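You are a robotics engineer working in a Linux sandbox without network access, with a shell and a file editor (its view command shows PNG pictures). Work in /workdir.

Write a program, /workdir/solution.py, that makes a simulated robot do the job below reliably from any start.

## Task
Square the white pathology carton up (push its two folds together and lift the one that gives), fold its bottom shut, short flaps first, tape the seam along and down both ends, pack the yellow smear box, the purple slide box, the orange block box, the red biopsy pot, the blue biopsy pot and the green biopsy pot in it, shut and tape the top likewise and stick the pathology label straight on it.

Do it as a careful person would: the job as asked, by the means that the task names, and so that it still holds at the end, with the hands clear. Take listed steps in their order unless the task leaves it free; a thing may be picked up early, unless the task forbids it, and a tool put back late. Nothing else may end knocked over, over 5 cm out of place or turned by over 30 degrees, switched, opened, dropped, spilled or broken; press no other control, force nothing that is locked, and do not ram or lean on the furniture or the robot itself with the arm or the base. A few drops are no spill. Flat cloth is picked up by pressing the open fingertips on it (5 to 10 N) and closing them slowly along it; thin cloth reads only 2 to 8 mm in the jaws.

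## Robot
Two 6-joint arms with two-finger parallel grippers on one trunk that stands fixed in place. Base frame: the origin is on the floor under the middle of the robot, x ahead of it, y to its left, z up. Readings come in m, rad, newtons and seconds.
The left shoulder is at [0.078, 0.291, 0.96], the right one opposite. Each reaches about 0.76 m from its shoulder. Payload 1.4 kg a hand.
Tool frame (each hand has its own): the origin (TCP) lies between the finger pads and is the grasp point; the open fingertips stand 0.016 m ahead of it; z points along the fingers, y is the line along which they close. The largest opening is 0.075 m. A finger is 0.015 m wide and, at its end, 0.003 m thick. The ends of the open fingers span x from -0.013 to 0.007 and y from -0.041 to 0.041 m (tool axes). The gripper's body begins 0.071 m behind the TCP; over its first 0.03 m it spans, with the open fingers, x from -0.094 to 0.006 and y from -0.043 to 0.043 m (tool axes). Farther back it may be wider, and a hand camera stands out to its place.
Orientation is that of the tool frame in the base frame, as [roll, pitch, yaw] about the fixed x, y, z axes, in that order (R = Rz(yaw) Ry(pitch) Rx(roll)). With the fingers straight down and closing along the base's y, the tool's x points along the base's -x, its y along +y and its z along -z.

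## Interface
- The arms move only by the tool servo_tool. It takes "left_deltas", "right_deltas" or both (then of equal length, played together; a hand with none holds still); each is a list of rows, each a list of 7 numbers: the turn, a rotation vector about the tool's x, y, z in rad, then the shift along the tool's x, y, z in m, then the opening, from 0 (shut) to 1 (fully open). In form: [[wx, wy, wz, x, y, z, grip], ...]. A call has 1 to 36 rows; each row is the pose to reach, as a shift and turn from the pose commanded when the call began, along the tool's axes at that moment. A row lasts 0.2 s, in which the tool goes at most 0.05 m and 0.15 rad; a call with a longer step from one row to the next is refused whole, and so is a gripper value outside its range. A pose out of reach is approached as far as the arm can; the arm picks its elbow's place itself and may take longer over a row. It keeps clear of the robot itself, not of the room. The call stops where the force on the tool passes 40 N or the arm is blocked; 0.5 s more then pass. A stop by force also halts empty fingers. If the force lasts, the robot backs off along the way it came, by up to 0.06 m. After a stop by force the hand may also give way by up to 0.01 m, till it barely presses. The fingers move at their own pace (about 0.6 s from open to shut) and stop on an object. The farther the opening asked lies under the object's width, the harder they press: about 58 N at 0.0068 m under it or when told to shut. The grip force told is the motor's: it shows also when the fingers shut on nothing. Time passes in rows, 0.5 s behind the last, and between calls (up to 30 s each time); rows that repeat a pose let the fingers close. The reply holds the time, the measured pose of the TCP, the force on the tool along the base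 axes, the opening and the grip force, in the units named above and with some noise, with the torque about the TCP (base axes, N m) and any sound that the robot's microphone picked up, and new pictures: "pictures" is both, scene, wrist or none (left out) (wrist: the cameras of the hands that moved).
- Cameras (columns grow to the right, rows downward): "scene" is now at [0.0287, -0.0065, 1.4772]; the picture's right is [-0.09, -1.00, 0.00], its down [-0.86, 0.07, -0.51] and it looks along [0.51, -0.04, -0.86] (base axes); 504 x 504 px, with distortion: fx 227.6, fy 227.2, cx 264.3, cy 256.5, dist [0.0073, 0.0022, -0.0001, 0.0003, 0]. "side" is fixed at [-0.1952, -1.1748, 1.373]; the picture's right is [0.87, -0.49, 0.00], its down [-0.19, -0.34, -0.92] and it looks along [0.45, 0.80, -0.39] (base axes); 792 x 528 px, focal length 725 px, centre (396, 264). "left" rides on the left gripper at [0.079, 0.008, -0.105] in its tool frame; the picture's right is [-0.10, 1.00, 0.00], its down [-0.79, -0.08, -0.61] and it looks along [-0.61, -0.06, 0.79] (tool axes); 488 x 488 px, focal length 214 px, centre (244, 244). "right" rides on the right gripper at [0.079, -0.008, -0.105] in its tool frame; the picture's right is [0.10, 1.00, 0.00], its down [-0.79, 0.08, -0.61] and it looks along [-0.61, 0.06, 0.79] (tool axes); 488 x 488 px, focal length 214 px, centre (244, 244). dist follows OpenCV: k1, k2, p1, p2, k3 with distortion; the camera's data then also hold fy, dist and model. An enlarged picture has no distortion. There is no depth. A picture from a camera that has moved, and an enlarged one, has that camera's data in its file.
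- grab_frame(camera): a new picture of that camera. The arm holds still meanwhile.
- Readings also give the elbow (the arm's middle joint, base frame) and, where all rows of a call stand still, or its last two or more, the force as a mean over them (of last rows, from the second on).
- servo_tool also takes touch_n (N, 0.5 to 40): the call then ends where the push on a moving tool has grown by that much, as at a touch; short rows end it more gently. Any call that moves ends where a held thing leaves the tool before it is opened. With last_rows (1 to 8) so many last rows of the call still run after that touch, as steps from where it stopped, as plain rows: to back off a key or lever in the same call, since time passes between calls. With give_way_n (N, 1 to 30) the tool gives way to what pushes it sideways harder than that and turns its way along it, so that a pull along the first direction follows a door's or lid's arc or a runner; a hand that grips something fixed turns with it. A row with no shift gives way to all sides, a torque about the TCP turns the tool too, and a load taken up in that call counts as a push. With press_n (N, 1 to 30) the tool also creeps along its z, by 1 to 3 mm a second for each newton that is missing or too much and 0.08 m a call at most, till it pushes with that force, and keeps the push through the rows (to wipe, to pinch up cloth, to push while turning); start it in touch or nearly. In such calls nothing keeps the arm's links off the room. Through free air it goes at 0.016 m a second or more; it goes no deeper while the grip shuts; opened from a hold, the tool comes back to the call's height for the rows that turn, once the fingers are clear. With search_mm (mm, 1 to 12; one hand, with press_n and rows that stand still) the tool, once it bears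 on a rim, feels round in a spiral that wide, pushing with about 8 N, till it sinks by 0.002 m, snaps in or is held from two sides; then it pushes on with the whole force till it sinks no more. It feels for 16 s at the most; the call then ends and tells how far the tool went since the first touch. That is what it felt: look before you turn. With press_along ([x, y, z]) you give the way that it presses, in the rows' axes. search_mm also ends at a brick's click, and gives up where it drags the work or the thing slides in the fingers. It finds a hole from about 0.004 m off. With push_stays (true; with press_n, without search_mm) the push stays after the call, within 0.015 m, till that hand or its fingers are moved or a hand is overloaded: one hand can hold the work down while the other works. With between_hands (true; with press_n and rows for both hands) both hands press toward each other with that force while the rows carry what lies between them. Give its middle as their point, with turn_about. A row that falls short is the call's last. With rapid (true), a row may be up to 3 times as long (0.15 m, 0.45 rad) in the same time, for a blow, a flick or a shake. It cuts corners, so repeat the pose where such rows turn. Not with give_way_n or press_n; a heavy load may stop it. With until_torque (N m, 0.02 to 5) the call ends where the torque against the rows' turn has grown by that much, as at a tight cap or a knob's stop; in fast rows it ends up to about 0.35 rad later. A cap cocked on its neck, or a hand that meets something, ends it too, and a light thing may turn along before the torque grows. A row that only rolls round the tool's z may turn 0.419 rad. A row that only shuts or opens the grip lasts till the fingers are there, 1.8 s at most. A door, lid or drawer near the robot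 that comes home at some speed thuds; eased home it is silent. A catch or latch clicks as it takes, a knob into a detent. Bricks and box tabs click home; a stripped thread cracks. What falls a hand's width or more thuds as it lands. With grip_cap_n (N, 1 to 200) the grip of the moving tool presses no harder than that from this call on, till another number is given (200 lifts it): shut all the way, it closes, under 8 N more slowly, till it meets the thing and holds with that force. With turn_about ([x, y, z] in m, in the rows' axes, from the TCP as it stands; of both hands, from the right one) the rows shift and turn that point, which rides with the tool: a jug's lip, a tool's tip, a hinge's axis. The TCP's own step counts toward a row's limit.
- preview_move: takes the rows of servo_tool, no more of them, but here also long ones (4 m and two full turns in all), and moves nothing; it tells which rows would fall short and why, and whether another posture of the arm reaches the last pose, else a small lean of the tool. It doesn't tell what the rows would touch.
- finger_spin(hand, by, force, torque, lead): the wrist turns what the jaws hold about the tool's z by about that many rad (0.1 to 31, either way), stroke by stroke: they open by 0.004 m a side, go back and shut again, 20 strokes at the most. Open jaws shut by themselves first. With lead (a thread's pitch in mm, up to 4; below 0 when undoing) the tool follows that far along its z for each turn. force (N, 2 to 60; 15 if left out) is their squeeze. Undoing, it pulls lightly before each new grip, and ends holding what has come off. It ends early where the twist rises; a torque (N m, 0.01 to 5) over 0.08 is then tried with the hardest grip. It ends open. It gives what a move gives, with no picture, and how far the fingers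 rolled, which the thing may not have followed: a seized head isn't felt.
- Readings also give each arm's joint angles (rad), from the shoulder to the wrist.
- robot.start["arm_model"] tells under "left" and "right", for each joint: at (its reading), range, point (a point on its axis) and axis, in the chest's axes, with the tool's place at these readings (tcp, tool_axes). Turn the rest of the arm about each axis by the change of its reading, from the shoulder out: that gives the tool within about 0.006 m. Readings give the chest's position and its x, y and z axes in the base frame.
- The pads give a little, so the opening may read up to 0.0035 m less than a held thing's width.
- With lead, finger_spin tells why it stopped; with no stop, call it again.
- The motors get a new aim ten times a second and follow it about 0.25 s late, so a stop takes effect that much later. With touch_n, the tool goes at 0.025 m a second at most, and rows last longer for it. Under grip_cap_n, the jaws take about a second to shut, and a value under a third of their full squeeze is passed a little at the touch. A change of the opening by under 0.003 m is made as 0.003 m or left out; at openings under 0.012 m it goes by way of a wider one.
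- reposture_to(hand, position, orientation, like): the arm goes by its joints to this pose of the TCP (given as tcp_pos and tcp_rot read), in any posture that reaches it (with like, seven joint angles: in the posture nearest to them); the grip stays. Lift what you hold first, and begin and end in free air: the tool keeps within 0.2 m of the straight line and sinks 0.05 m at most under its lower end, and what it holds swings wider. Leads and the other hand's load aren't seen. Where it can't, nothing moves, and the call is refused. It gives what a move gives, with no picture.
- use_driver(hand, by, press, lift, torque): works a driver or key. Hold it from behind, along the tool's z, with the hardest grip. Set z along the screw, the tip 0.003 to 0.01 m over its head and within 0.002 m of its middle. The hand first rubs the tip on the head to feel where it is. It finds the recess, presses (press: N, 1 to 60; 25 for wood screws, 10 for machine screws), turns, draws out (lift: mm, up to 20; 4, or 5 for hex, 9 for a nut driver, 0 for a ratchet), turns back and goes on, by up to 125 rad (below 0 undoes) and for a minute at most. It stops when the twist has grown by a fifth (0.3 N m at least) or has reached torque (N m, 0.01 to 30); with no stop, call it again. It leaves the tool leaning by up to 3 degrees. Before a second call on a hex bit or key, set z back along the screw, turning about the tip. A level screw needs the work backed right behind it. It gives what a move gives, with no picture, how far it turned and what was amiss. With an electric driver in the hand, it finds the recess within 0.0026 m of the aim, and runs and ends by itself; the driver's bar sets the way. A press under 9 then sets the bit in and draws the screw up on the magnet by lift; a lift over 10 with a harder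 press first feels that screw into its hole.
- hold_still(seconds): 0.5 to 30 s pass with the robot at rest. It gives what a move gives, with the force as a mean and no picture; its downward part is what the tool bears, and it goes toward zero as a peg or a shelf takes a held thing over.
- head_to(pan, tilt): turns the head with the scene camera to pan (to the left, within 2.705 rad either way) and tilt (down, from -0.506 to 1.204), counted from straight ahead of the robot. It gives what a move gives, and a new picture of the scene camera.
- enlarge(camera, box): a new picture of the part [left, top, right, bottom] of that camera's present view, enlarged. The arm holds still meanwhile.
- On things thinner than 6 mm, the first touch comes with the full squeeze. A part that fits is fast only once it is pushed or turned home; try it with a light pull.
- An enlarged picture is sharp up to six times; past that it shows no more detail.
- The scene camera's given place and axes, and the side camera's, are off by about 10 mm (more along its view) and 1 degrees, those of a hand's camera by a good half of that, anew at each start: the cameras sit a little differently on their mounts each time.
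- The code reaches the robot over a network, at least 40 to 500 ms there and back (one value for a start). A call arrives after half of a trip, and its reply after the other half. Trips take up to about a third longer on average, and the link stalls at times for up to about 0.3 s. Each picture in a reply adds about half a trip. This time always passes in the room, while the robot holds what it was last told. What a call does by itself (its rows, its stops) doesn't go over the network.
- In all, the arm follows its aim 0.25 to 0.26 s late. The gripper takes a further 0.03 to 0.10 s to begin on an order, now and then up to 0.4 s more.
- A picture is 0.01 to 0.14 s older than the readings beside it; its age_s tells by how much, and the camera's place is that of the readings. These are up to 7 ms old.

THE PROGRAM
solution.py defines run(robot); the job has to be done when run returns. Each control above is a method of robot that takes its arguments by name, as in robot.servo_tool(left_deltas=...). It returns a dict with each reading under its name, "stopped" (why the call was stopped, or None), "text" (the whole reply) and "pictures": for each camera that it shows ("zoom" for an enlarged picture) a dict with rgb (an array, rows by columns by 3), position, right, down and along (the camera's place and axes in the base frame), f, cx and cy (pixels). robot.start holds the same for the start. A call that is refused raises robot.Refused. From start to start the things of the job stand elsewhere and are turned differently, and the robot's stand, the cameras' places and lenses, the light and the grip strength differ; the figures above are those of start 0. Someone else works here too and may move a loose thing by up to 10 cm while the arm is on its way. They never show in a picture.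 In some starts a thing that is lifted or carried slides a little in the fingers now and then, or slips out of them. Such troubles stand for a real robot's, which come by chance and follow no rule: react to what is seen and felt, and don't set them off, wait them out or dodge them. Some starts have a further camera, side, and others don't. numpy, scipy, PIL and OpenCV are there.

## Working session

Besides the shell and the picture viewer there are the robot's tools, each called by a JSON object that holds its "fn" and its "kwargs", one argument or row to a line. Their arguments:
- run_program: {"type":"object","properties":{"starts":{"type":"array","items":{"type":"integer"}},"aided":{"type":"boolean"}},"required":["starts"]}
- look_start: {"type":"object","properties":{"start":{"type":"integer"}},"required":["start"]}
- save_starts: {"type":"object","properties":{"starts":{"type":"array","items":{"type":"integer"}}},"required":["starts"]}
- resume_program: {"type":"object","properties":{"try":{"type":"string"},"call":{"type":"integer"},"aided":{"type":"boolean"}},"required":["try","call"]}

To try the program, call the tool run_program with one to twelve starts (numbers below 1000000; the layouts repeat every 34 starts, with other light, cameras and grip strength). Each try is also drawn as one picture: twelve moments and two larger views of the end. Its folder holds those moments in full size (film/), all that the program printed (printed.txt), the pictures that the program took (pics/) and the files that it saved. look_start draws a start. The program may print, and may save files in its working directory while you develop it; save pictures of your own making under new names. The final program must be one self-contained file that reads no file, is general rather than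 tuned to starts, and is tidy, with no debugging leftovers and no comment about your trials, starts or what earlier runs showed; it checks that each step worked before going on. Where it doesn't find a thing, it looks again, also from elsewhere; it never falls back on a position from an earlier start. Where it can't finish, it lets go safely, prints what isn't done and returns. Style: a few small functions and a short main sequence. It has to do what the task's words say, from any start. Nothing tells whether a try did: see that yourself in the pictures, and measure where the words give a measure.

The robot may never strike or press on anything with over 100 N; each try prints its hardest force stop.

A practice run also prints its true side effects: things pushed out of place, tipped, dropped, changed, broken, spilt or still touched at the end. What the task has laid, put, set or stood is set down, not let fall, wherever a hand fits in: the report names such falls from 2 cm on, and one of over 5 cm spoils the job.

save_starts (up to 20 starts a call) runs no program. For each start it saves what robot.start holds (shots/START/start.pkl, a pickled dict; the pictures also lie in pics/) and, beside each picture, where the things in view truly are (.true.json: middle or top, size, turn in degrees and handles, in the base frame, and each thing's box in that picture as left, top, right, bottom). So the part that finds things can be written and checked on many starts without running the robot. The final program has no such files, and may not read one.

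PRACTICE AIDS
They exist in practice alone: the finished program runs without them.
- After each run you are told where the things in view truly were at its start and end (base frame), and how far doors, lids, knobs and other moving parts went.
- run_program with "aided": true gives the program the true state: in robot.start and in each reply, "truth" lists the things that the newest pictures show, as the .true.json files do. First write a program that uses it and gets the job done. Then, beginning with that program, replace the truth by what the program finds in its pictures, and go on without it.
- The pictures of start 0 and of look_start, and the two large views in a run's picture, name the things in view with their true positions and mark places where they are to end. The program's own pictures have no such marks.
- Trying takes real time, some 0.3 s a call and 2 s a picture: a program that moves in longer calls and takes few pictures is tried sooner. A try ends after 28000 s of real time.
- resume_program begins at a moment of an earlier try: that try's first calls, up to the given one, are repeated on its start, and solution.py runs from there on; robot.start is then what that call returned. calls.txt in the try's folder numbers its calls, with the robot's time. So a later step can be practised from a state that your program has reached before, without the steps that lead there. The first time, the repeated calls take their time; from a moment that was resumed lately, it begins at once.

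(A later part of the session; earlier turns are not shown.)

```bash
cd /workdir; cat e1.py e2.py e3.py e4.py
```

```text
from dev import *
def wall(d):
    for k,f in (('C left wall',1),('C right wall',1),('C back wall',-1)):
        if k in d.fresh: return d.T[k]['now'] if f>0 else 180-d.T[k]['now']
    return 90
def square(b,d,S):
    b.call('head_to',pan=0,tilt=1.0)
    L,Rr=b.arm['left'],b.arm['right']
    tl,tr=38,16
    b.place('right',[0.35,-0.3,1.0],Ry(-15)@DOWN); b.place('left',[0.35,0.3,1.0],Ry(-15)@DOWN)
    if 'C inside' not in d.T: d.grab('s','scene')
    t=d.T['C inside']; yaw=t['yaw']; M=Rz(yaw); X,Y,Z=M.T
    c=np.array(t['top']); c[2]=0.74; c+=0.045*Y
    RL=Rz(yaw+90)@Rx(-tl)@Ry(-20)@DOWN; RR=Rz(yaw+90)@Rx(tr)@Ry(-20)@DOWN
    L.tip=np.array([0.002,-0.003,0.016]); Rr.tip=np.array([0.002,-0.0375,0.016])
    pl=c-0.120*X+0.003*Z; pr=c+0.268*X
    b.move({'left':[(pl+0.12*Z,RL,0),(pl+0.02*Z,)],'right':[(pr+0.12*Z,RR,1),(pr+0.02*Z,)]})
    b.settle()
    b.move({'left':[(pl,),(None,None,None,-3*Z)],'right':[(pr,),(None,None,None,-3*Z)]},v=0.03)
    pl[2]=L.at[2]; pr[2]=Rr.at[2]+0.008
    b.move({'right':[(pr,None,None,0*Z)]},v=0.03); b.settle(['right'],tol=0.0007,tries=3)
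    b.move({'left':[(pl+0.008*X,)],'right':[(pr-0.018*X,)]},v=0.01)
    b.move({'left':[(None,None,None,4*X-2*Z)],'right':[(None,None,None,-4*X)]},v=0.03)
    pr=Rr.at.copy()
    def ang(tag):
        d.peek(tag,c+0.07*X+0.08*Z,0.6); return wall(d)
    for F in range(8,33,4):
        up=min(0.025,(F-4)*0.003)
        b.move({'left':[(None,None,None,F*X+(F*up/0.37-2)*Z)],'right':[(pr+up*Z,None,None,-F*X-F*up/0.37*Z)]},v=0.03)
        if F>12 and ang('a')>5: break
    def fold(th): return pr+0.15*((cosd(th)-1)*X+sind(th)*Z)-0.012*Z
    b.move({'left':[(None,None,None,4*X-3*Z)],'right':[(fold(20),None,None,-4*X)]},v=0.03)
    b.move({'left':[(None,None,None,2*X-3*Z)],'right':[(fold(th),None,None,-2*X-(th>60)*2*Z) for th in range(20,86,5)]},v=0.06)
    b.move({'right':[(None,None,None,-1*X-6*Z)]})
    b.move({'left':[(None,None,None,0*X),(L.goal-0.03*X+0.04*Z,),(L.goal-0.1*X+0.12*Z,)]})
    for th1 in (140,):
        b.move({'right':[(fold(th),None,None,-1*X-5*Z) for th in range(90,th1+1,5)]},v=0.06); a=ang('c')
        b.move({'right':[(fold(th),None,None,-3*Z) for th in range(th1,84,-5)]},v=0.08)
        b.move({'right':[(fold(85)+0.005*Z,None,None,0*Z),(fold(75)+0.012*Z,)]},v=0.05,rest=5); a2=ang('r'); print(th1,a,a2)
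        if a2>87: break
        b.move({'right':[(fold(75),),(fold(85),None,None,-1*X-5*Z)]},v=0.05)
    b.move({'right':[(fold(85)+0.05*Z+0.05*X,)]})
    t=d.T['C']; S['M']=Rz(t['yaw']); S['c']=np.array(t['centre'])+0.076*UP
def turn(b,d,S,M,c,M1,c1,psi0=50,psi1=-30,gam=58,F=6):
    """M: X axis (to the right), Y forward, Z up; c: pinch centre"""
    def poses(M,c,psi,gap,push,gam=gam):
        X,Y,Z=M.T; e=sind(psi)*Y-cosd(psi)*Z
        return {h:(c+s*(0.112+gap)*X,frame(cosd(gam)*e-sind(gam)*s*X,s*X),1,-s*push*X) for h,s in (('left',-1),('right',1))}
    def go(ps,**k): b.move({h:[p[h] for p in ps] for h in HANDS},**k)
    for h in HANDS: b.arm[h].tip=np.array([-0.013,0,0.016])
    go([poses(M,c+0.1*UP,psi0,0.05,0,40),poses(M,c,psi0,0.02,0)]); b.settle(); d.st('near')
    go([poses(M,c,psi0,0,0),poses(M,c,psi0,0,F)],v=0.03); d.st('squeeze'); d.peek('sq',c,0.7)
    path=[]
    w=logR(M1@M.T)
    for t in np.linspace(0,1,10):
        al=90*t; p=c+(c1-c)*t; p[2]=0.74+0.1265*sind(al)+0.078*cosd(al)+0.025
        path.append(poses(rotv(w*t)@M,p,psi0+(psi1-psi0)*t,0,F))
    go(path,v=0.08,w=0.4); d.st('turned'); d.peek('tu',c1,0.7)
    go([poses(M1,c1,psi1,0,F)],v=0.04); d.st('set')
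    go([poses(M1,c1,psi1,0,0),poses(M1,c1,psi1,0.04,0)],v=0.05)
    go([poses(M1,c1+0.03*UP,0,0.06,0),poses(M1,c1+0.12*UP,30,0.08,0,40)]); d.peek('up',c1,0.7)
    print(d.angles(),d.T['C'],d.T['C inside'])
def stand(b,d,S):
    S['c1']=np.array([0.42,0,0.74+0.1265])
    turn(b,d,S,S['M'],S['c'],Rz(-90),S['c1'])

def pinchtest(b,d,S):
    M,c=S['M'],S['c']+0.03*UP; X,Y,Z=M.T
    for h in HANDS: b.arm[h].tip=np.array([0,0,0.016])
    def go(ps,**k): b.move({h:[p[h] for p in ps] for h in HANDS},**k)
    for name,psi,gam,roll,g in [('camin',20,50,1,1),('camin',30,68,1,1),('roll0 shut',30,68,0,0),('roll0 shut',20,50,0,0)]:
        def poses(c,gap,push):
            e=sind(psi)*Y-cosd(psi)*Z; n=-cosd(psi)*Y-sind(psi)*Z
            return {h:(c+s*(0.112+gap)*X,frame(cosd(gam)*e-sind(gam)*s*X,-s*X if roll else n),g,-s*push*X) for h,s in (('left',-1),('right',1))}
        go([poses(c+0.06*UP,0.04,0),poses(c,0.02,0)]); b.settle(); go([poses(c,0,0),poses(c,0,10)],v=0.03)
        go([poses(c+0.02*UP,0,10)],v=0.02); d.st(f'{name} {gam}'); d.peek('sq',c,0.5); print(d.angles(),d.T['C']['centre'],d.T['C']['tilt'])
        go([poses(c,0,10),poses(c,0,0),poses(c,0.03,0),poses(c+0.06*UP,0.04,0)],v=0.05)
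def fric(b,d,S):
    L,Rr=b.arm['left'],b.arm['right']
    b.place('right',[0.35,-0.3,1.0],Ry(-15)@DOWN); b.place('left',[0.35,0.3,1.0],Ry(-15)@DOWN)
    for a in (L,Rr): a.tip=np.array([0,0,0.016])
    pl=np.array([0.40,0.03,0.752]); y=np.array([0,1.,0])
    b.move({'left':[(pl+0.05*UP,Rx(-20)@DOWN,0),(pl,),(None,None,None,-14*UP)]})
    p=np.array([0.43,-0.2,0.7525])
    for name,R,g in [('vert shut',DOWN,0),('vert open',DOWN,1),('+x side down',Ry(-30)@DOWN,1),('-x side down',Rz(-60)@Ry(25)@DOWN,1),('outer face',Rx(30)@DOWN,0)]:
        b.move({'right':[(p+0.03*UP,R,g),(p,)]}); b.move({'right':[(None,None,None,-10*UP)]})
        out=[]
        for s in (1,-1):
            b.move({'right':[(p+s*0.05*y,)]},v=0.03); out.append(ii(feel(Rr)*10)+ii((Rr.at-Rr.goal)*1000))
        print(name,out); b.move({'right':[(Rr.at,None,None,0*UP),(p+0.03*UP,)]})
    d.peek('e',p,0.5); print(d.T['C'])
    b.move({'left':[(None,None,None,0*UP),(pl+0.1*UP+0.1*y,)]})
    p=np.array([0.42,-0.1,0.7525])
    b.move({'right':[(p+0.03*UP,DOWN,1),(p,)]}); b.move({'right':[(None,None,None,-8*UP)]}); b.move({'right':[(p+0.05*y,)]},v=0.03); d.st('drag',['right'])
    d.peek('e',p,0.5); print(d.T['C'])
def pinchtest(b,d,S):
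    M,c=S['M'],S['c']; X,Y,Z=M.T
    for h in HANDS: b.arm[h].tip=np.array([0,0,0.016])
    def go(ps,**k): b.move({h:[p[h] for p in ps] for h in HANDS},**k)
    psi=50
    for gam in (58,66):
        def poses(c,gap,push,gam=gam):
            e=sind(psi)*Y-cosd(psi)*Z
            return {h:(c+s*(0.112+gap)*X,frame(cosd(gam)*e-sind(gam)*s*X,s*X),1,-s*push*X) for h,s in (('left',-1),('right',1))}
        if gam==58: go([poses(c+0.1*UP,0.05,0,40)])
        go([poses(c,0.02,0)]); b.settle(); go([poses(c,0,0),poses(c,0,10)],v=0.03)
        d.peek('sq',c-0.11*X,0.25)
        go([poses(c+0.03*UP,0,10)],v=0.15,rest=0); d.st(f'{gam}')
        for k in range(1,2):
            r=d.peek('sq',c-0.11*X if k==0 else c,0.25 if k==0 else 0.5); print(d.angles(),d.T['C']['centre'],d.T['C']['tilt'],[d.T[k]['centre'] for k in d.fresh if 'wall' in k])
        go([poses(c,0,10),poses(c,0,0),poses(c,0.02,0)],v=0.05); psi=45
def fric(b,d,S):
    L,Rr=b.arm['left'],b.arm['right']
    b.place('right',[0.35,-0.3,1.0],Ry(-15)@DOWN); b.place('left',[0.35,0.3,1.0],Ry(-15)@DOWN)
    for a in (L,Rr): a.tip=np.array([0,0,0.016])
    pl=np.array([0.40,0.05,0.752]); y=np.array([0,1.,0])
    b.move({'left':[(pl+0.05*UP,Rx(-30)@DOWN,0),(pl,),(None,None,None,-14*UP)]})
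    p=np.array([0.44,-0.2,0.7525])
    for name,t,g in [('-x',5,1),('-x',20,1),('-x',27,1),('-x',34,1),('-x',42,1),('+x',-20,1),('+x',-35,1)]:
        R=Rx(-t)@Rz(90)@DOWN
        b.move({'right':[(p+0.02*UP,R,g),(p,)]}); b.move({'right':[(None,None,None,-6*UP)]})
        out=[]
        for s in (1,-1):
            b.move({'right':[(p+s*0.04*np.array([1,0,0]),)]},v=0.04); out.append(ii(feel(Rr)*10)+ii((Rr.at-Rr.goal)*1000))
        print(name,t,np.round(R[2,0],2),out); b.move({'right':[(Rr.at,None,None,0*UP),(p+0.02*UP,)]})
def handpic(b,d,S):
    pic=d.cams['side']; print(pic['position'],pic['along'],pic['right'])
    b.place('left',[0.3,0.5,1.0],Rz(40)@Ry(-15)@DOWN)
    P=np.array([0.36,-0.12,0.90]); a=b.arm['right']
    v=unit((P-pic['position'])*[1,1,0]); yaw=np.degrees(np.arctan2(-v[1],-v[0]))
    out=[]
    for k,(ro,g) in enumerate([(0,1),(90,1),(0,0)]):
        R=Rz(yaw+ro-(0 if abs(yaw)<100 else 180))@DOWN
        b.go('right',P,R,g); b.settle(['right'])
        d.peek('h',P+0.11*UP,0.5); out.append((a.pos,a.rot))
    pickle.dump(out,open('poses.pkl','wb')); print(yaw)
from e1 import *
SIDES=(('left',-1),('right',1))
def both(b,ps,**k): return b.move({h:[p[h] for p in ps] for h in HANDS},**k)
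def raise_up(b,d,S,M,c,yaw1,c1,psi0=68,psi1=2):
    """lying tube, M=[X right, Y forward, Z up], c centre -> stands at c1 (xy) with its near end up"""
    for h in HANDS: b.arm[h].tip=np.zeros(3)
    def hands(M,g,psi,grip,push=0):
        X,Y,Z=M.T; z=sind(psi)*Y-cosd(psi)*Z
        return {h:(g+s*0.1105*X,frame(z,-cosd(psi)*Y-sind(psi)*Z),grip,-push*UP) for h,s in SIDES}
    X,Y,Z=M.T; g=c-0.118*Y
    both(b,[hands(M,g-0.06*Y+0.12*UP,45,1),hands(M,g-0.05*Y,psi0,1)]); b.settle()
    both(b,[hands(M,g,psi0,1)],v=0.08); b.settle(); d.st('at'); d.peek('at',c,0.6)
    both(b,[hands(M,g,psi0,0)],rest=7,grip_cap_n=15); d.st('gripped'); print([b.arm[h].width for h in HANDS],b.last['left_grip_force'])
    f=[]
    for dz in (0.05,0.03):
        both(b,[hands(M,g+dz*UP,psi0,0)],v=0.04,rest=3); f.append([b.arm[h].force[2] for h in HANDS]); d.st('weigh')
    print('w',np.mean(f,0)); d.peek('lift',c,0.6); print(d.angles(),d.T['C'])
    M1=Rz(yaw1); w=logR(M1@M.T); g1=np.r_[c1,0.74+0.1265+0.118]
    def arc(al): return np.array([-0.2445*cosd(al)+0.078*sind(al),0.2445*sind(al)+0.078*cosd(al)])
    def point(al):
        y,z=arc(al)-arc(90); return g1+y*M1[:,1]+z*UP
    turn=psi0-psi1; path=[]
    for t in np.linspace(0,1,8)[1:]:
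        p=g+(point(turn)-g)*t; p[2]=point(turn*t)[2]+0.02
        path.append(hands(rotv(w*t)@M,p,psi0-turn*t,0))
    both(b,path,v=0.1,w=0.5); d.st('turned'); d.peek('turned',np.r_[c1,0.87],0.6); print(d.angles(),d.T['C'])
    both(b,[hands(M1,point(turn),psi1,0,1)],v=0.04,grip_cap_n=4,rest=4)
    both(b,[hands(M1,point(al),psi1+(al-turn)*0.3,0,2) for al in np.linspace(turn,90,5)],v=0.05); d.st('level'); d.peek('level',np.r_[c1,0.87],0.6); print(d.angles(),d.T['C'])
    psi=psi1+(90-turn)*0.3
    both(b,[hands(M1,g1,psi,0.6)],rest=3,grip_cap_n=200)
    both(b,[hands(M1,g1+0.05*UP,psi+15,0.6)]); d.peek('free',np.r_[c1,0.87],0.6); print(d.angles(),d.T['C'])
def stand(b,d,S):
    raise_up(b,d,S,S['M'],S['c'],-90,[0.40,-0.02])
def sync(d,S):
    t=d.T['C']; S['M']=Rz(t['yaw']); S['c']=np.array(t['centre'])+0.076*UP
def sq2(b,d,S):
    M,c=S['M'],S['c']; X,Y,Z=M.T
    for h in HANDS: b.arm[h].tip=np.array([-0.003,0,0.016])
    def poses(M,c,gap,push,gam=66,psi=25):
        X,Y,Z=M.T; e=sind(psi)*Y-cosd(psi)*Z; n=-cosd(psi)*Y-sind(psi)*Z
        return {h:(c+s*(0.112+gap)*X,frame(cosd(gam)*e-sind(gam)*s*X,n),0,-s*push*X) for h,s in SIDES}
    def rep(tag):
        d.st(tag); d.peek(tag,c,0.5); print('   ',d.angles(),d.T['C']['centre'],d.T['C']['yaw'],d.T['C']['tilt'])
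    both(b,[poses(M,c+0.1*UP,0.05,0,40),poses(M,c,0.02,0)]); b.settle()
    both(b,[poses(M,c,0,0),poses(M,c,0,7)],v=0.03); rep('sq')
    c=np.array([0.49,-0.01,c[2]]); M=Rz(-90)
    both(b,[poses(M,c,0,7)],v=0.05); rep('slid')
    both(b,[poses(M,c+0.03*UP,0,7)],v=0.05); rep('lift')
    both(b,[poses(M,c,0,7),poses(M,c,0,0),poses(M,c,0.03,0)],v=0.05); both(b,[poses(M,c+0.13*UP,0.05,0,20)]); rep('off'); sync(d,S)
def fric2(b,d,S):
    L,Rr=b.arm['left'],b.arm['right']
    b.place('right',[0.35,-0.3,1.0],Ry(-15)@DOWN); b.place('left',[0.35,0.3,1.0],Ry(-15)@DOWN)
    for a in (L,Rr): a.tip=np.array([0,0,0.016])
    t=d.T['C']; X,Y,Z=Rz(t['yaw']).T; c=np.array(t['centre']); c[2]=0.7525
    for hold,ph,test,spots in (('right',c+0.22*X,'left',[('lwall',c-0.06*X),('lflap',c-0.06*X-0.09*Y)]),('left',c-0.07*X,'right',[('bwall',c+0.16*X),('bflap',c+0.16*X-0.09*Y)])):
        b.move({hold:[(ph+0.1*UP,Ry(-20)@DOWN,1),(ph,),(None,None,None,-18*UP)],test:[(spots[0][1]+0.1*UP,Ry(-20)@DOWN,0)]})
        for name,p in spots:
            b.move({test:[(p+0.03*UP,),(p,),(None,None,None,-6*UP)]}); out=[]
            for s in (1,-1):
                b.move({test:[(p+s*0.035*X,)]},v=0.03); a=b.arm[test]; out.append(ii(feel(a)*10)+ii((a.at-a.goal)*1000))
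            print(name,out); b.move({test:[(a.at,None,None,0*UP),(p+0.03*UP,)]})
        b.move({hold:[(None,None,None,0*UP),(ph+0.1*UP,)]}); d.peek('e',c,0.5); print(d.T['C']['centre'])
def sq3(b,d,S):
    M,c=S['M'],S['c']; X,Y,Z=M.T
    for h in HANDS: b.arm[h].tip=np.array([-0.003,0,0.016])
    def poses(M,c,gap,push,gam=66,psi=25):
        X,Y,Z=M.T; e=sind(psi)*Y-cosd(psi)*Z; n=-cosd(psi)*Y-sind(psi)*Z
        return {h:(c+s*(0.112+gap)*X,frame(cosd(gam)*e-sind(gam)*s*X,n),0,-s*push*X) for h,s in SIDES}
    def rep(tag):
        d.st(tag); d.peek(tag,c-0.06*X,0.3); print('   ',d.angles(),d.T['C']['centre'],d.T['C']['yaw'],d.T['C']['tilt'],b.arm['left'].force,b.arm['right'].force)
    both(b,[poses(M,c+0.1*UP,0.05,0,40),poses(M,c,0.02,0)]); b.settle()
    both(b,[poses(M,c,0,0),poses(M,c,0,7)],v=0.03); rep('sq')
    b.call('hold_still',seconds=3); rep('wait')
    for dy in (0.01,0.02,0.03,0.0,-0.02):
        both(b,[poses(M,c+dy*Y,0,7)],v=0.03); rep(f'y{dy}')
    both(b,[poses(M,c,0,7),poses(M,c,0,0),poses(M,c,0.03,0)],v=0.05); both(b,[poses(M,c+0.13*UP,0.05,0,20)]); d.peek('e',c,0.5); sync(d,S)
def sq4(b,d,S):
    M,c=S['M'],S['c']; X,Y,Z=M.T
    for h in HANDS: b.arm[h].tip=np.array([-0.003,0,0.016])
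    def poses(M,c,gap,push,gam=66,psi=25):
        X,Y,Z=M.T; e=sind(psi)*Y-cosd(psi)*Z; n=-cosd(psi)*Y-sind(psi)*Z
        return {h:(c+s*(0.112+gap)*X,frame(cosd(gam)*e-sind(gam)*s*X,n),0,-s*push*X) for h,s in SIDES}
    def rep(tag):
        d.st(tag); d.peek(tag,c,0.5); print('   ',d.angles(),d.T['C']['centre'],d.T['C']['yaw'],d.T['C']['tilt'])
    p=c+0.078*Z
    b.move({'right':[(p+0.03*UP,Ry(-25)@DOWN,0),(p,),(None,None,None,-4*UP)]}); rep('top')
    b.move({'right':[(p+0.03*Y,)]},v=0.03); rep('dragged'); b.move({'right':[(None,None,None,0*UP),(p+0.03*Y+0.04*UP,)]}); sync(d,S); M,c=S['M'],S['c']; X,Y,Z=M.T
    both(b,[poses(M,c+0.1*UP,0.05,0,40),poses(M,c,0.02,0)]); b.settle()
    both(b,[poses(M,c,0,0)],v=0.03); b.settle()
    for k,dp in enumerate((0*Y,0.02*Y,0.03*UP,-0.03*UP)):
        rows={h+'_deltas':[[0,0,0,*map(float,b.arm[h].cR.T@dp*t),0] for t in np.linspace(0.1,1,10)] for h in HANDS}
        Rr=b.arm['right']
        r=b.call('servo_tool',**rows,press_n=8,between_hands=True); rep(f'bh{k}')
        if k==0: print(r['text'][-400:])
    for h in HANDS: b.arm[h].restart(b.arm[h].pos,b.arm[h].rot)
    both(b,[poses(M,c,0.03,0)],v=0.05); both(b,[poses(M,c+0.13*UP,0.05,0,20)]); d.peek('e',c,0.5); sync(d,S)
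def sq5(b,d,S):
    M,c=S['M'],S['c']; X,Y,Z=M.T
    for h in HANDS: b.arm[h].tip=np.array([-0.003,0,0.016])
    def poses(M,c,gap,push,gam=62,psi=25):
        X,Y,Z=M.T; e=sind(psi)*Y-cosd(psi)*Z; n=-cosd(psi)*Y-sind(psi)*Z
        return {h:(c+s*(0.112+gap)*X,frame(cosd(gam)*e-sind(gam)*s*X,n),0,-s*push*X) for h,s in SIDES}
    def rep(tag):
        d.peek(tag,c,0.5); print('   ',tag,d.angles(),d.T['C']['centre'],d.T['C']['yaw'],d.T['C']['tilt'])
    both(b,[poses(M,c+0.1*UP,0.05,0,40),poses(M,c,0.02,0)]); b.settle()
    both(b,[poses(M,c,0,0),poses(M,c,0,6)],v=0.03); rep('sq')
    both(b,[poses(M,c+0.02*Y,0,6)],v=0.03); rep('fw')
    both(b,[poses(M,c,0,6),poses(M,c,0,0),poses(M,c,0.03,0)],v=0.05); both(b,[poses(M,c+0.13*UP,0.05,0,20)]); d.peek('e',c,0.5); sync(d,S)
def stand(b,d,S):
    raise_up(b,d,S,S['M'],S['c'],-90,[0.40,0.0],psi0=66)
def qpose(M,H,psi,s=1,r=0.056):
    X,Y,Z=M.T; z=sind(psi)*Y-cosd(psi)*Z
    return H-r*z,frame(z,s*X)
def qtest(b,d,S):
    M,c=S['M'],S['c']; X,Y,Z=M.T; h='right'; a=b.arm[h]; a.tip=np.zeros(3)
    b.place('left',[0.3,0.45,1.0],Rz(20)@Ry(-15)@DOWN)
    H=c-0.0505*Y+0.0765*Z
    def rep(tag):
        d.st(tag,[h]); d.peek(tag,H+0.05*Y,0.6); print('   ',d.angles(),d.T['C']['centre'],d.T['C']['yaw'],d.T['C']['tilt'])
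    p,R=qpose(M,H,55)
    b.place(h,p-0.05*Y+0.08*UP,R)
    b.move({h:[(p-0.05*Y-0.025*UP,R,1)]}); b.settle([h]); b.move({h:[(p-0.025*UP,),(p,)]},v=0.06); rep('open')
    b.go(h,g=0,rest=7,grip_cap_n=20); rep('shut'); print(a.width,b.last['right_grip_force'])
    f=[]
    for dz in (0.05,0.10,0.15,0.12):
        b.go(h,p+dz*UP,v=0.05,rest=3); f.append(a.force[2])
        if dz!=0.12: rep(f'up{dz}')
    print(f)
    b.go(h,*qpose(M,H+0.12*UP-0.04*Y,15),rest=5); rep('pitch15')
    S['H']=H+0.15*UP
from e2 import *
TABLE=0.74
PARK={'left':([0.3,0.42,1.0],Rz(10)@Ry(-15)@DOWN),'right':([0.3,-0.42,1.0],Rz(-10)@Ry(-15)@DOWN)}
def park(b,h):
    b.arm[h].tip=np.zeros(3); b.travel({h:(*PARK[h],b.arm[h].grip)})
def rep(d,tag,P,size=0.55,hands=()):
    if hands: d.st(tag,hands)
    d.peek(tag,P,size); t=d.T['C']; print('   ',tag,d.angles(),*((t['centre'],t['yaw'],t['tilt']) if 'C' in d.fresh else ()))
def boxpose(d):
    """standing carton from the truth of its end walls"""
    k=[n for n in ('C left wall','C right wall','C back wall') if n in d.fresh]
    print('   walls',{n[2:4]:d.T[n]['centre'] for n in k})
def stand(b,d,S):
    M,c=S['M'],S['c']; X,Y,Z=M.T; h='right'; a=b.arm[h]; a.tip=np.zeros(3)
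    park(b,'left')
    H=c-0.0505*Y+0.0765*Z
    p,R=qpose(M,H,55)
    b.travel({h:(p-0.05*Y+0.08*UP,R,1)})
    b.move({h:[(p-0.05*Y-0.025*UP,R,1)]}); b.settle([h]); b.move({h:[(p-0.025*UP,),(p,)]},v=0.06)
    b.go(h,g=0,rest=7,grip_cap_n=20)
    M1=Rz(-90+20); c1=np.array([0.44,0.0,TABLE]); Y1=M1[:,1]; psi=20; r=0.068
    def Hat(dl): return c1-0.0765*Y1+(0.153*cosd(dl)-0.177*sind(dl))*Y1+(0.177*cosd(dl)+0.153*sind(dl))*UP
    b.move({h:[(p+0.11*UP,),qpose(M1,Hat(psi+3)+0.03*UP,psi,r=r)]},v=0.12); rep(d,'over',c1+0.13*UP,hands=[h])
    b.move({h:[qpose(M1,Hat(dl),psi+(psi-dl)*0.25,r=r) for dl in (psi+3,15,8,0)]},v=0.05); rep(d,'down',c1+0.13*UP,hands=[h])
    b.go(h,g=0.5,rest=4,grip_cap_n=200); b.go(h,a.p-0.06*a.R[:,2]); rep(d,'free',c1+0.13*UP); boxpose(d)
    S['B']=Rz(20); S['o']=c1
def locate(d,S):
    T=d.T; l,r=np.array(T['C left wall']['centre']),np.array(T['C right wall']['centre'])
    V=unit((l-r)*[1,1,0]); S['B']=np.column_stack([np.cross(V,UP),V,UP]); S['o']=(l+r)/2; S['hinge']=S['o'][2]+0.0505; S['o'][2]=TABLE
def endtool(B,s,gam=42,pitch=15):
    U,V,Z=B.T; return frame(-s*sind(gam)*V+cosd(gam)*(sind(pitch)*U-cosd(pitch)*Z),s*V)
ENDS=(('left',1),('right',-1))
def shorts(b,d,S):
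    locate(d,S); B,o,zh=S['B'],S['o'],S['hinge']; U,V,Z=B.T; top=o+(zh-TABLE)*Z
    for h in HANDS: b.arm[h].tip=np.array([-0.003,0,0.016])
    def at(a,rho=0.055,off=0.004): return {h:(top+s*(0.110-rho*sind(a)+off*cosd(a))*V+(rho*cosd(a)+off*sind(a))*Z,endtool(B,s),0.55) for h,s in ENDS}
    def hi(dv,dz): return {h:(top+s*dv*V+dz*Z,endtool(B,s,45,35),0.55) for h,s in ENDS}
    b.travel(hi(0.15,0.11))
    both(b,[at(-25)]); b.settle()
    for a1 in (90,130):
        both(b,[at(a) for a in range(-25 if a1==90 else 20,a1+1,5)],v=0.08,rest=3); rep(d,f's{a1}',top,hands=HANDS)
        both(b,[at(a) for a in range(a1,10,-10)],v=0.1,rest=3); rep(d,f'r{a1}',top)
    both(b,[hi(0.15,0.09)]); b.call('hold_still',seconds=10); rep(d,'later',top); boxpose(d)
from e3 import *
def stand(b,d,S):
    M,c=S['M'],S['c']; X,Y,Z=M.T; h='right'; a=b.arm[h]; a.tip=np.zeros(3)
    park(b,'left')
    H=c-0.0505*Y+0.0765*Z
    p,R=qpose(M,H,55)
    b.travel({h:(p-0.05*Y+0.08*UP,R,1)})
    b.move({h:[(p-0.05*Y-0.025*UP,R,1)]}); b.settle([h]); b.move({h:[(p-0.025*UP,),(p,)]},v=0.06)
    b.go(h,g=0,rest=7,grip_cap_n=20)
    M1=Rz(-90+20); c1=np.array([0.425,-0.01,TABLE]); Y1=M1[:,1]; psi=20; r=0.068
    def at(dl,up=0): return qpose(M1,c1-0.0765*Y1+(0.153*cosd(dl)-(0.177+r)*sind(dl))*Y1+((0.177+r)*cosd(dl)+0.153*sind(dl)+up)*UP,psi+(psi-dl)*0.25,r=0)
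    b.move({h:[(p+0.11*UP,),at(psi,0.03)]},v=0.12); rep(d,'over',c1+0.13*UP,hands=[h])
    b.move({h:[at(psi,-0.002)]},v=0.04); rep(d,'touch',c1+0.13*UP,hands=[h])
    b.go(h,g=0.4,rest=2,grip_cap_n=200)
    b.move({h:[at(dl,-0.005) for dl in (15,8,0)]},v=0.06); rep(d,'down',c1+0.13*UP,hands=[h])
    b.go(h,a.p-0.06*a.R[:,2],g=0.6); rep(d,'free',c1+0.13*UP); boxpose(d)
TIP=np.array([-0.0035,0,0.016])
def locate(d,S):
    t=d.T['C']; B=S['B']=Rz(t['yaw']+90); c=np.array(t['centre']); S['top']=c+0.0765*B[:,0]+0.0505*UP
    return (*B.T,S['top'])
def ramp(n,side,gam,pitch): return frame(sind(gam)*n+cosd(gam)*(sind(pitch)*side-cosd(pitch)*UP),-n)
def onflap(H,n,R,a,N,rho=0.056):
    along=sind(a)*n+cosd(a)*UP; out=sind(a)*UP-cosd(a)*n
    return H+rho*along+(0.002+0.0095*abs(R[:,0]@out)+0.003*abs(R[:,1]@out))*out,R,0,-N*out
def shorts(b,d,S):
    for h in HANDS: b.arm[h].tip=TIP
    for h,g,s in (('right','left',-1),('left','right',1)):
        U,V,Z,top=locate(d,S); n=-s*V; H=top+0.012*U-0.1115*n
        R=ramp(n,U,-10 if s<0 else -5,25); Rb=ramp(-n,U,53,15) if s<0 else ramp(-n,U,35,20)@Rz(180); pb=top+0.119*n-0.04*Z
        p0=H-0.075*n+0.035*Z
        b.travel({h:(p0+0.05*Z,R,0),g:(pb+0.05*n+0.1*Z,ramp(-n,U,45,35) if s<0 else ramp(-n,U,35,30)@Rz(180),1)})
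        b.move({h:[(p0,)],g:[(pb+0.03*n,Rb),(pb,)]},v=0.1); b.settle()
        b.move({h:[(H-0.045*n+0.033*Z,),(H-0.015*n+0.033*Z,R,0,2.5*n-3*Z),(H+0.02*n+0.033*Z,)],g:[(pb,),(pb,Rb,1,-2*n)]},v=0.04); rep(d,'p1',top,hands=HANDS)
        b.move({h:[onflap(H,n,R,60,4.5)],g:[(pb,Rb,1,-1.5*n)]},v=0.04); rep(d,'p60',top,hands=HANDS)
        b.move({h:[onflap(H,n,ramp(n,U,0,20),a,4.5) for a in (75,90)],g:[(pb,Rb,1,-0.5*n),(pb,Rb,1,0*n)]},v=0.04); rep(d,'p90',top,hands=HANDS)
        b.move({h:[onflap(H,n,ramp(n,U,0,20),a,0) for a in (70,50)]+[(H+0.11*Z-0.03*n,ramp(n,U,20,30))],g:[(pb,),(pb,),(pb+0.04*n+0.03*Z,)]},v=0.1); rep(d,'rest',top)
    U,V,Z,top=locate(d,S)
    def at(a,N,dz=0):
        o={h:onflap(top+0.008*U+s*0.1115*V+dz*Z,-s*V,ramp(-s*V,U,38,20),a,N) for h,s in ENDS}; return o
    b.travel({h:p[:3] for h,p in at(40,0,0.03).items()}); b.settle()
    both(b,[at(50,0)]+[at(a,4.5) for a in (70,90,105,120,135)],v=0.05); rep(d,'over',top,hands=HANDS)
    both(b,[at(a,0) for a in (110,90)]+[at(90,0,0.1)],v=0.1); rep(d,'rest',top)
def arc(H,n,R,a,k=1.0,lift=0.019,rho=0.058):
    """tip on the flap's arc; before 30 deg the flap's edge bears on the finger's slope, lift further out"""
    along=sind(a)*n+cosd(a)*UP; out=sind(a)*UP-cosd(a)*n
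    gap=0.002+0.0095*abs(R[:,0]@out)+0.003*abs(R[:,1]@out)+lift*max(0,1-a/30)
    N=k*np.interp(a,[0,15,50,90,135,160],[0,1.8,3.4,4.5,5.5,7])
    return H+rho*along+gap*out,R,0,-N*out-N*max(0,1-a/30)*UP
def longs(b,d,S):
    U,V,Z,top=locate(d,S)
    H=top+0.0765*U+0.02*V; Rb=ramp(U,V,42,0); pb=top-0.088*U-0.018*Z
    def far(a,k=1.5): return arc(H,-U,ramp(-V,U,38,np.interp(a,[15,60],[28,5])),a,k)
    p0,R=far(0)[:2]
    b.travel({'left':(p0+0.07*Z+0.02*U,ramp(-V,U,45,35),0),'right':(pb-0.04*U+0.13*Z,ramp(U,V,30,0),1)})
    b.move({'left':[(p0+0.015*U,R)],'right':[(pb-0.03*U+0.02*Z,Rb,1),(pb,)]},v=0.1); b.settle()
    def hr(a): return pb,Rb,1,-(far(a)[3]@U)*U-1*Z
    aa=(0,15,30,45,60,75,90); b.track({'left':[far(a) for a in aa],'right':[hr(a) for a in aa]}); rep(d,f'f{aa[-1]}',top,hands=HANDS)
    b.move({'left':[far(a,0) for a in (70,45)]+[(H+0.07*Z,)],'right':[(pb,Rb,1,0*U),(pb,),(pb-0.03*U+0.08*Z,)]},v=0.1); rep(d,'frest',top)
    U,V,Z,top=locate(d,S)
    H=top-0.0765*U-0.01*V; Rb=ramp(-V,U,38,10); pb=top+0.088*U+0.01*V-0.018*Z
    def near(a,k=1.5):
        p,R,g,f=arc(H,U,ramp(U,V,np.interp(a,[15,60],[10,33]),0),a,k); return p,R,1,f
    p0,R=near(0)[:2]
    b.move({'right':[(p0-0.025*U+0.01*Z,R,1),(p0-0.015*U,R)],'left':[(pb+0.02*U+0.04*Z,Rb),(pb,)]},v=0.1); b.settle()
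    def hl(a): return pb,Rb,0,-(near(a)[3]@U)*U-1*Z
    for aa in ((0,15,30),(45,60,75,90)):
        b.track({'right':[near(a) for a in aa],'left':[hl(a) for a in aa]}); rep(d,f'n{aa[-1]}',top,hands=HANDS)
    b.move({'right':[near(a,0) for a in (70,45)]+[(H-0.03*U+0.09*Z,)],'left':[(pb,Rb,0,0*Z),(pb+0.01*U+0.04*Z,),(pb+0.1*Z,ramp(-V,U,48,15))]},v=0.1); rep(d,'nrest',top)
def hold(b,d,S):
    U,V,Z,top=locate(d,S); Rl=ramp(-V,U,38,0); p=top+0.06*V
    park(b,'right')
    b.move({'left':[(p+0.09*Z,Rl,1),(p+0.06*Z,)]}); b.settle(['left'])
    b.move({'left':[(p+0.04*Z,),(p+0.025*Z,Rl,0.9,-6*Z)]},v=0.04); rep(d,'h1',top,hands=['left'])
    b.move({'left':[(p+0.01*Z,Rl,0.7,-14*Z)]},v=0.04,rest=3); rep(d,'h2',top,hands=['left'])
    b.move({'left':[(p+0.01*Z,Rl,0.7,-20*Z)]},v=0.04,rest=3); rep(d,'h3',top,hands=['left'])
def over(b,d,S):
    U,V,Z,top=locate(d,S)
    def at(a,N,dz=0): return {h:onflap(top+0.012*U+s*0.1115*V+dz*Z,-s*V,ramp(-s*V,U,np.interp(a,[110,135,160],[38,32,19]),15),a,N,0.06) for h,s in ENDS}
    both(b,[at(70,0,0.02)]); b.settle()
    both(b,[at(a,N) for a,N in ((90,3),(105,4),(120,5),(135,6),(148,7),(160,8))],v=0.05,rest=3); rep(d,'over',top,hands=HANDS)
    both(b,[at(a,0) for a in (135,110,90,75)],v=0.1); rep(d,'rest',top)
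    both(b,[at(a,N) for a,N in ((90,3),(105,4),(120,5),(135,6),(148,7),(160,11))],v=0.08,rest=25); rep(d,'over',top,hands=HANDS)
    both(b,[at(a,0) for a in (135,110,90)]+[at(90,0,0.1)],v=0.1); rep(d,'rest',top)
    b.call('hold_still',seconds=20); rep(d,'later',top)
```

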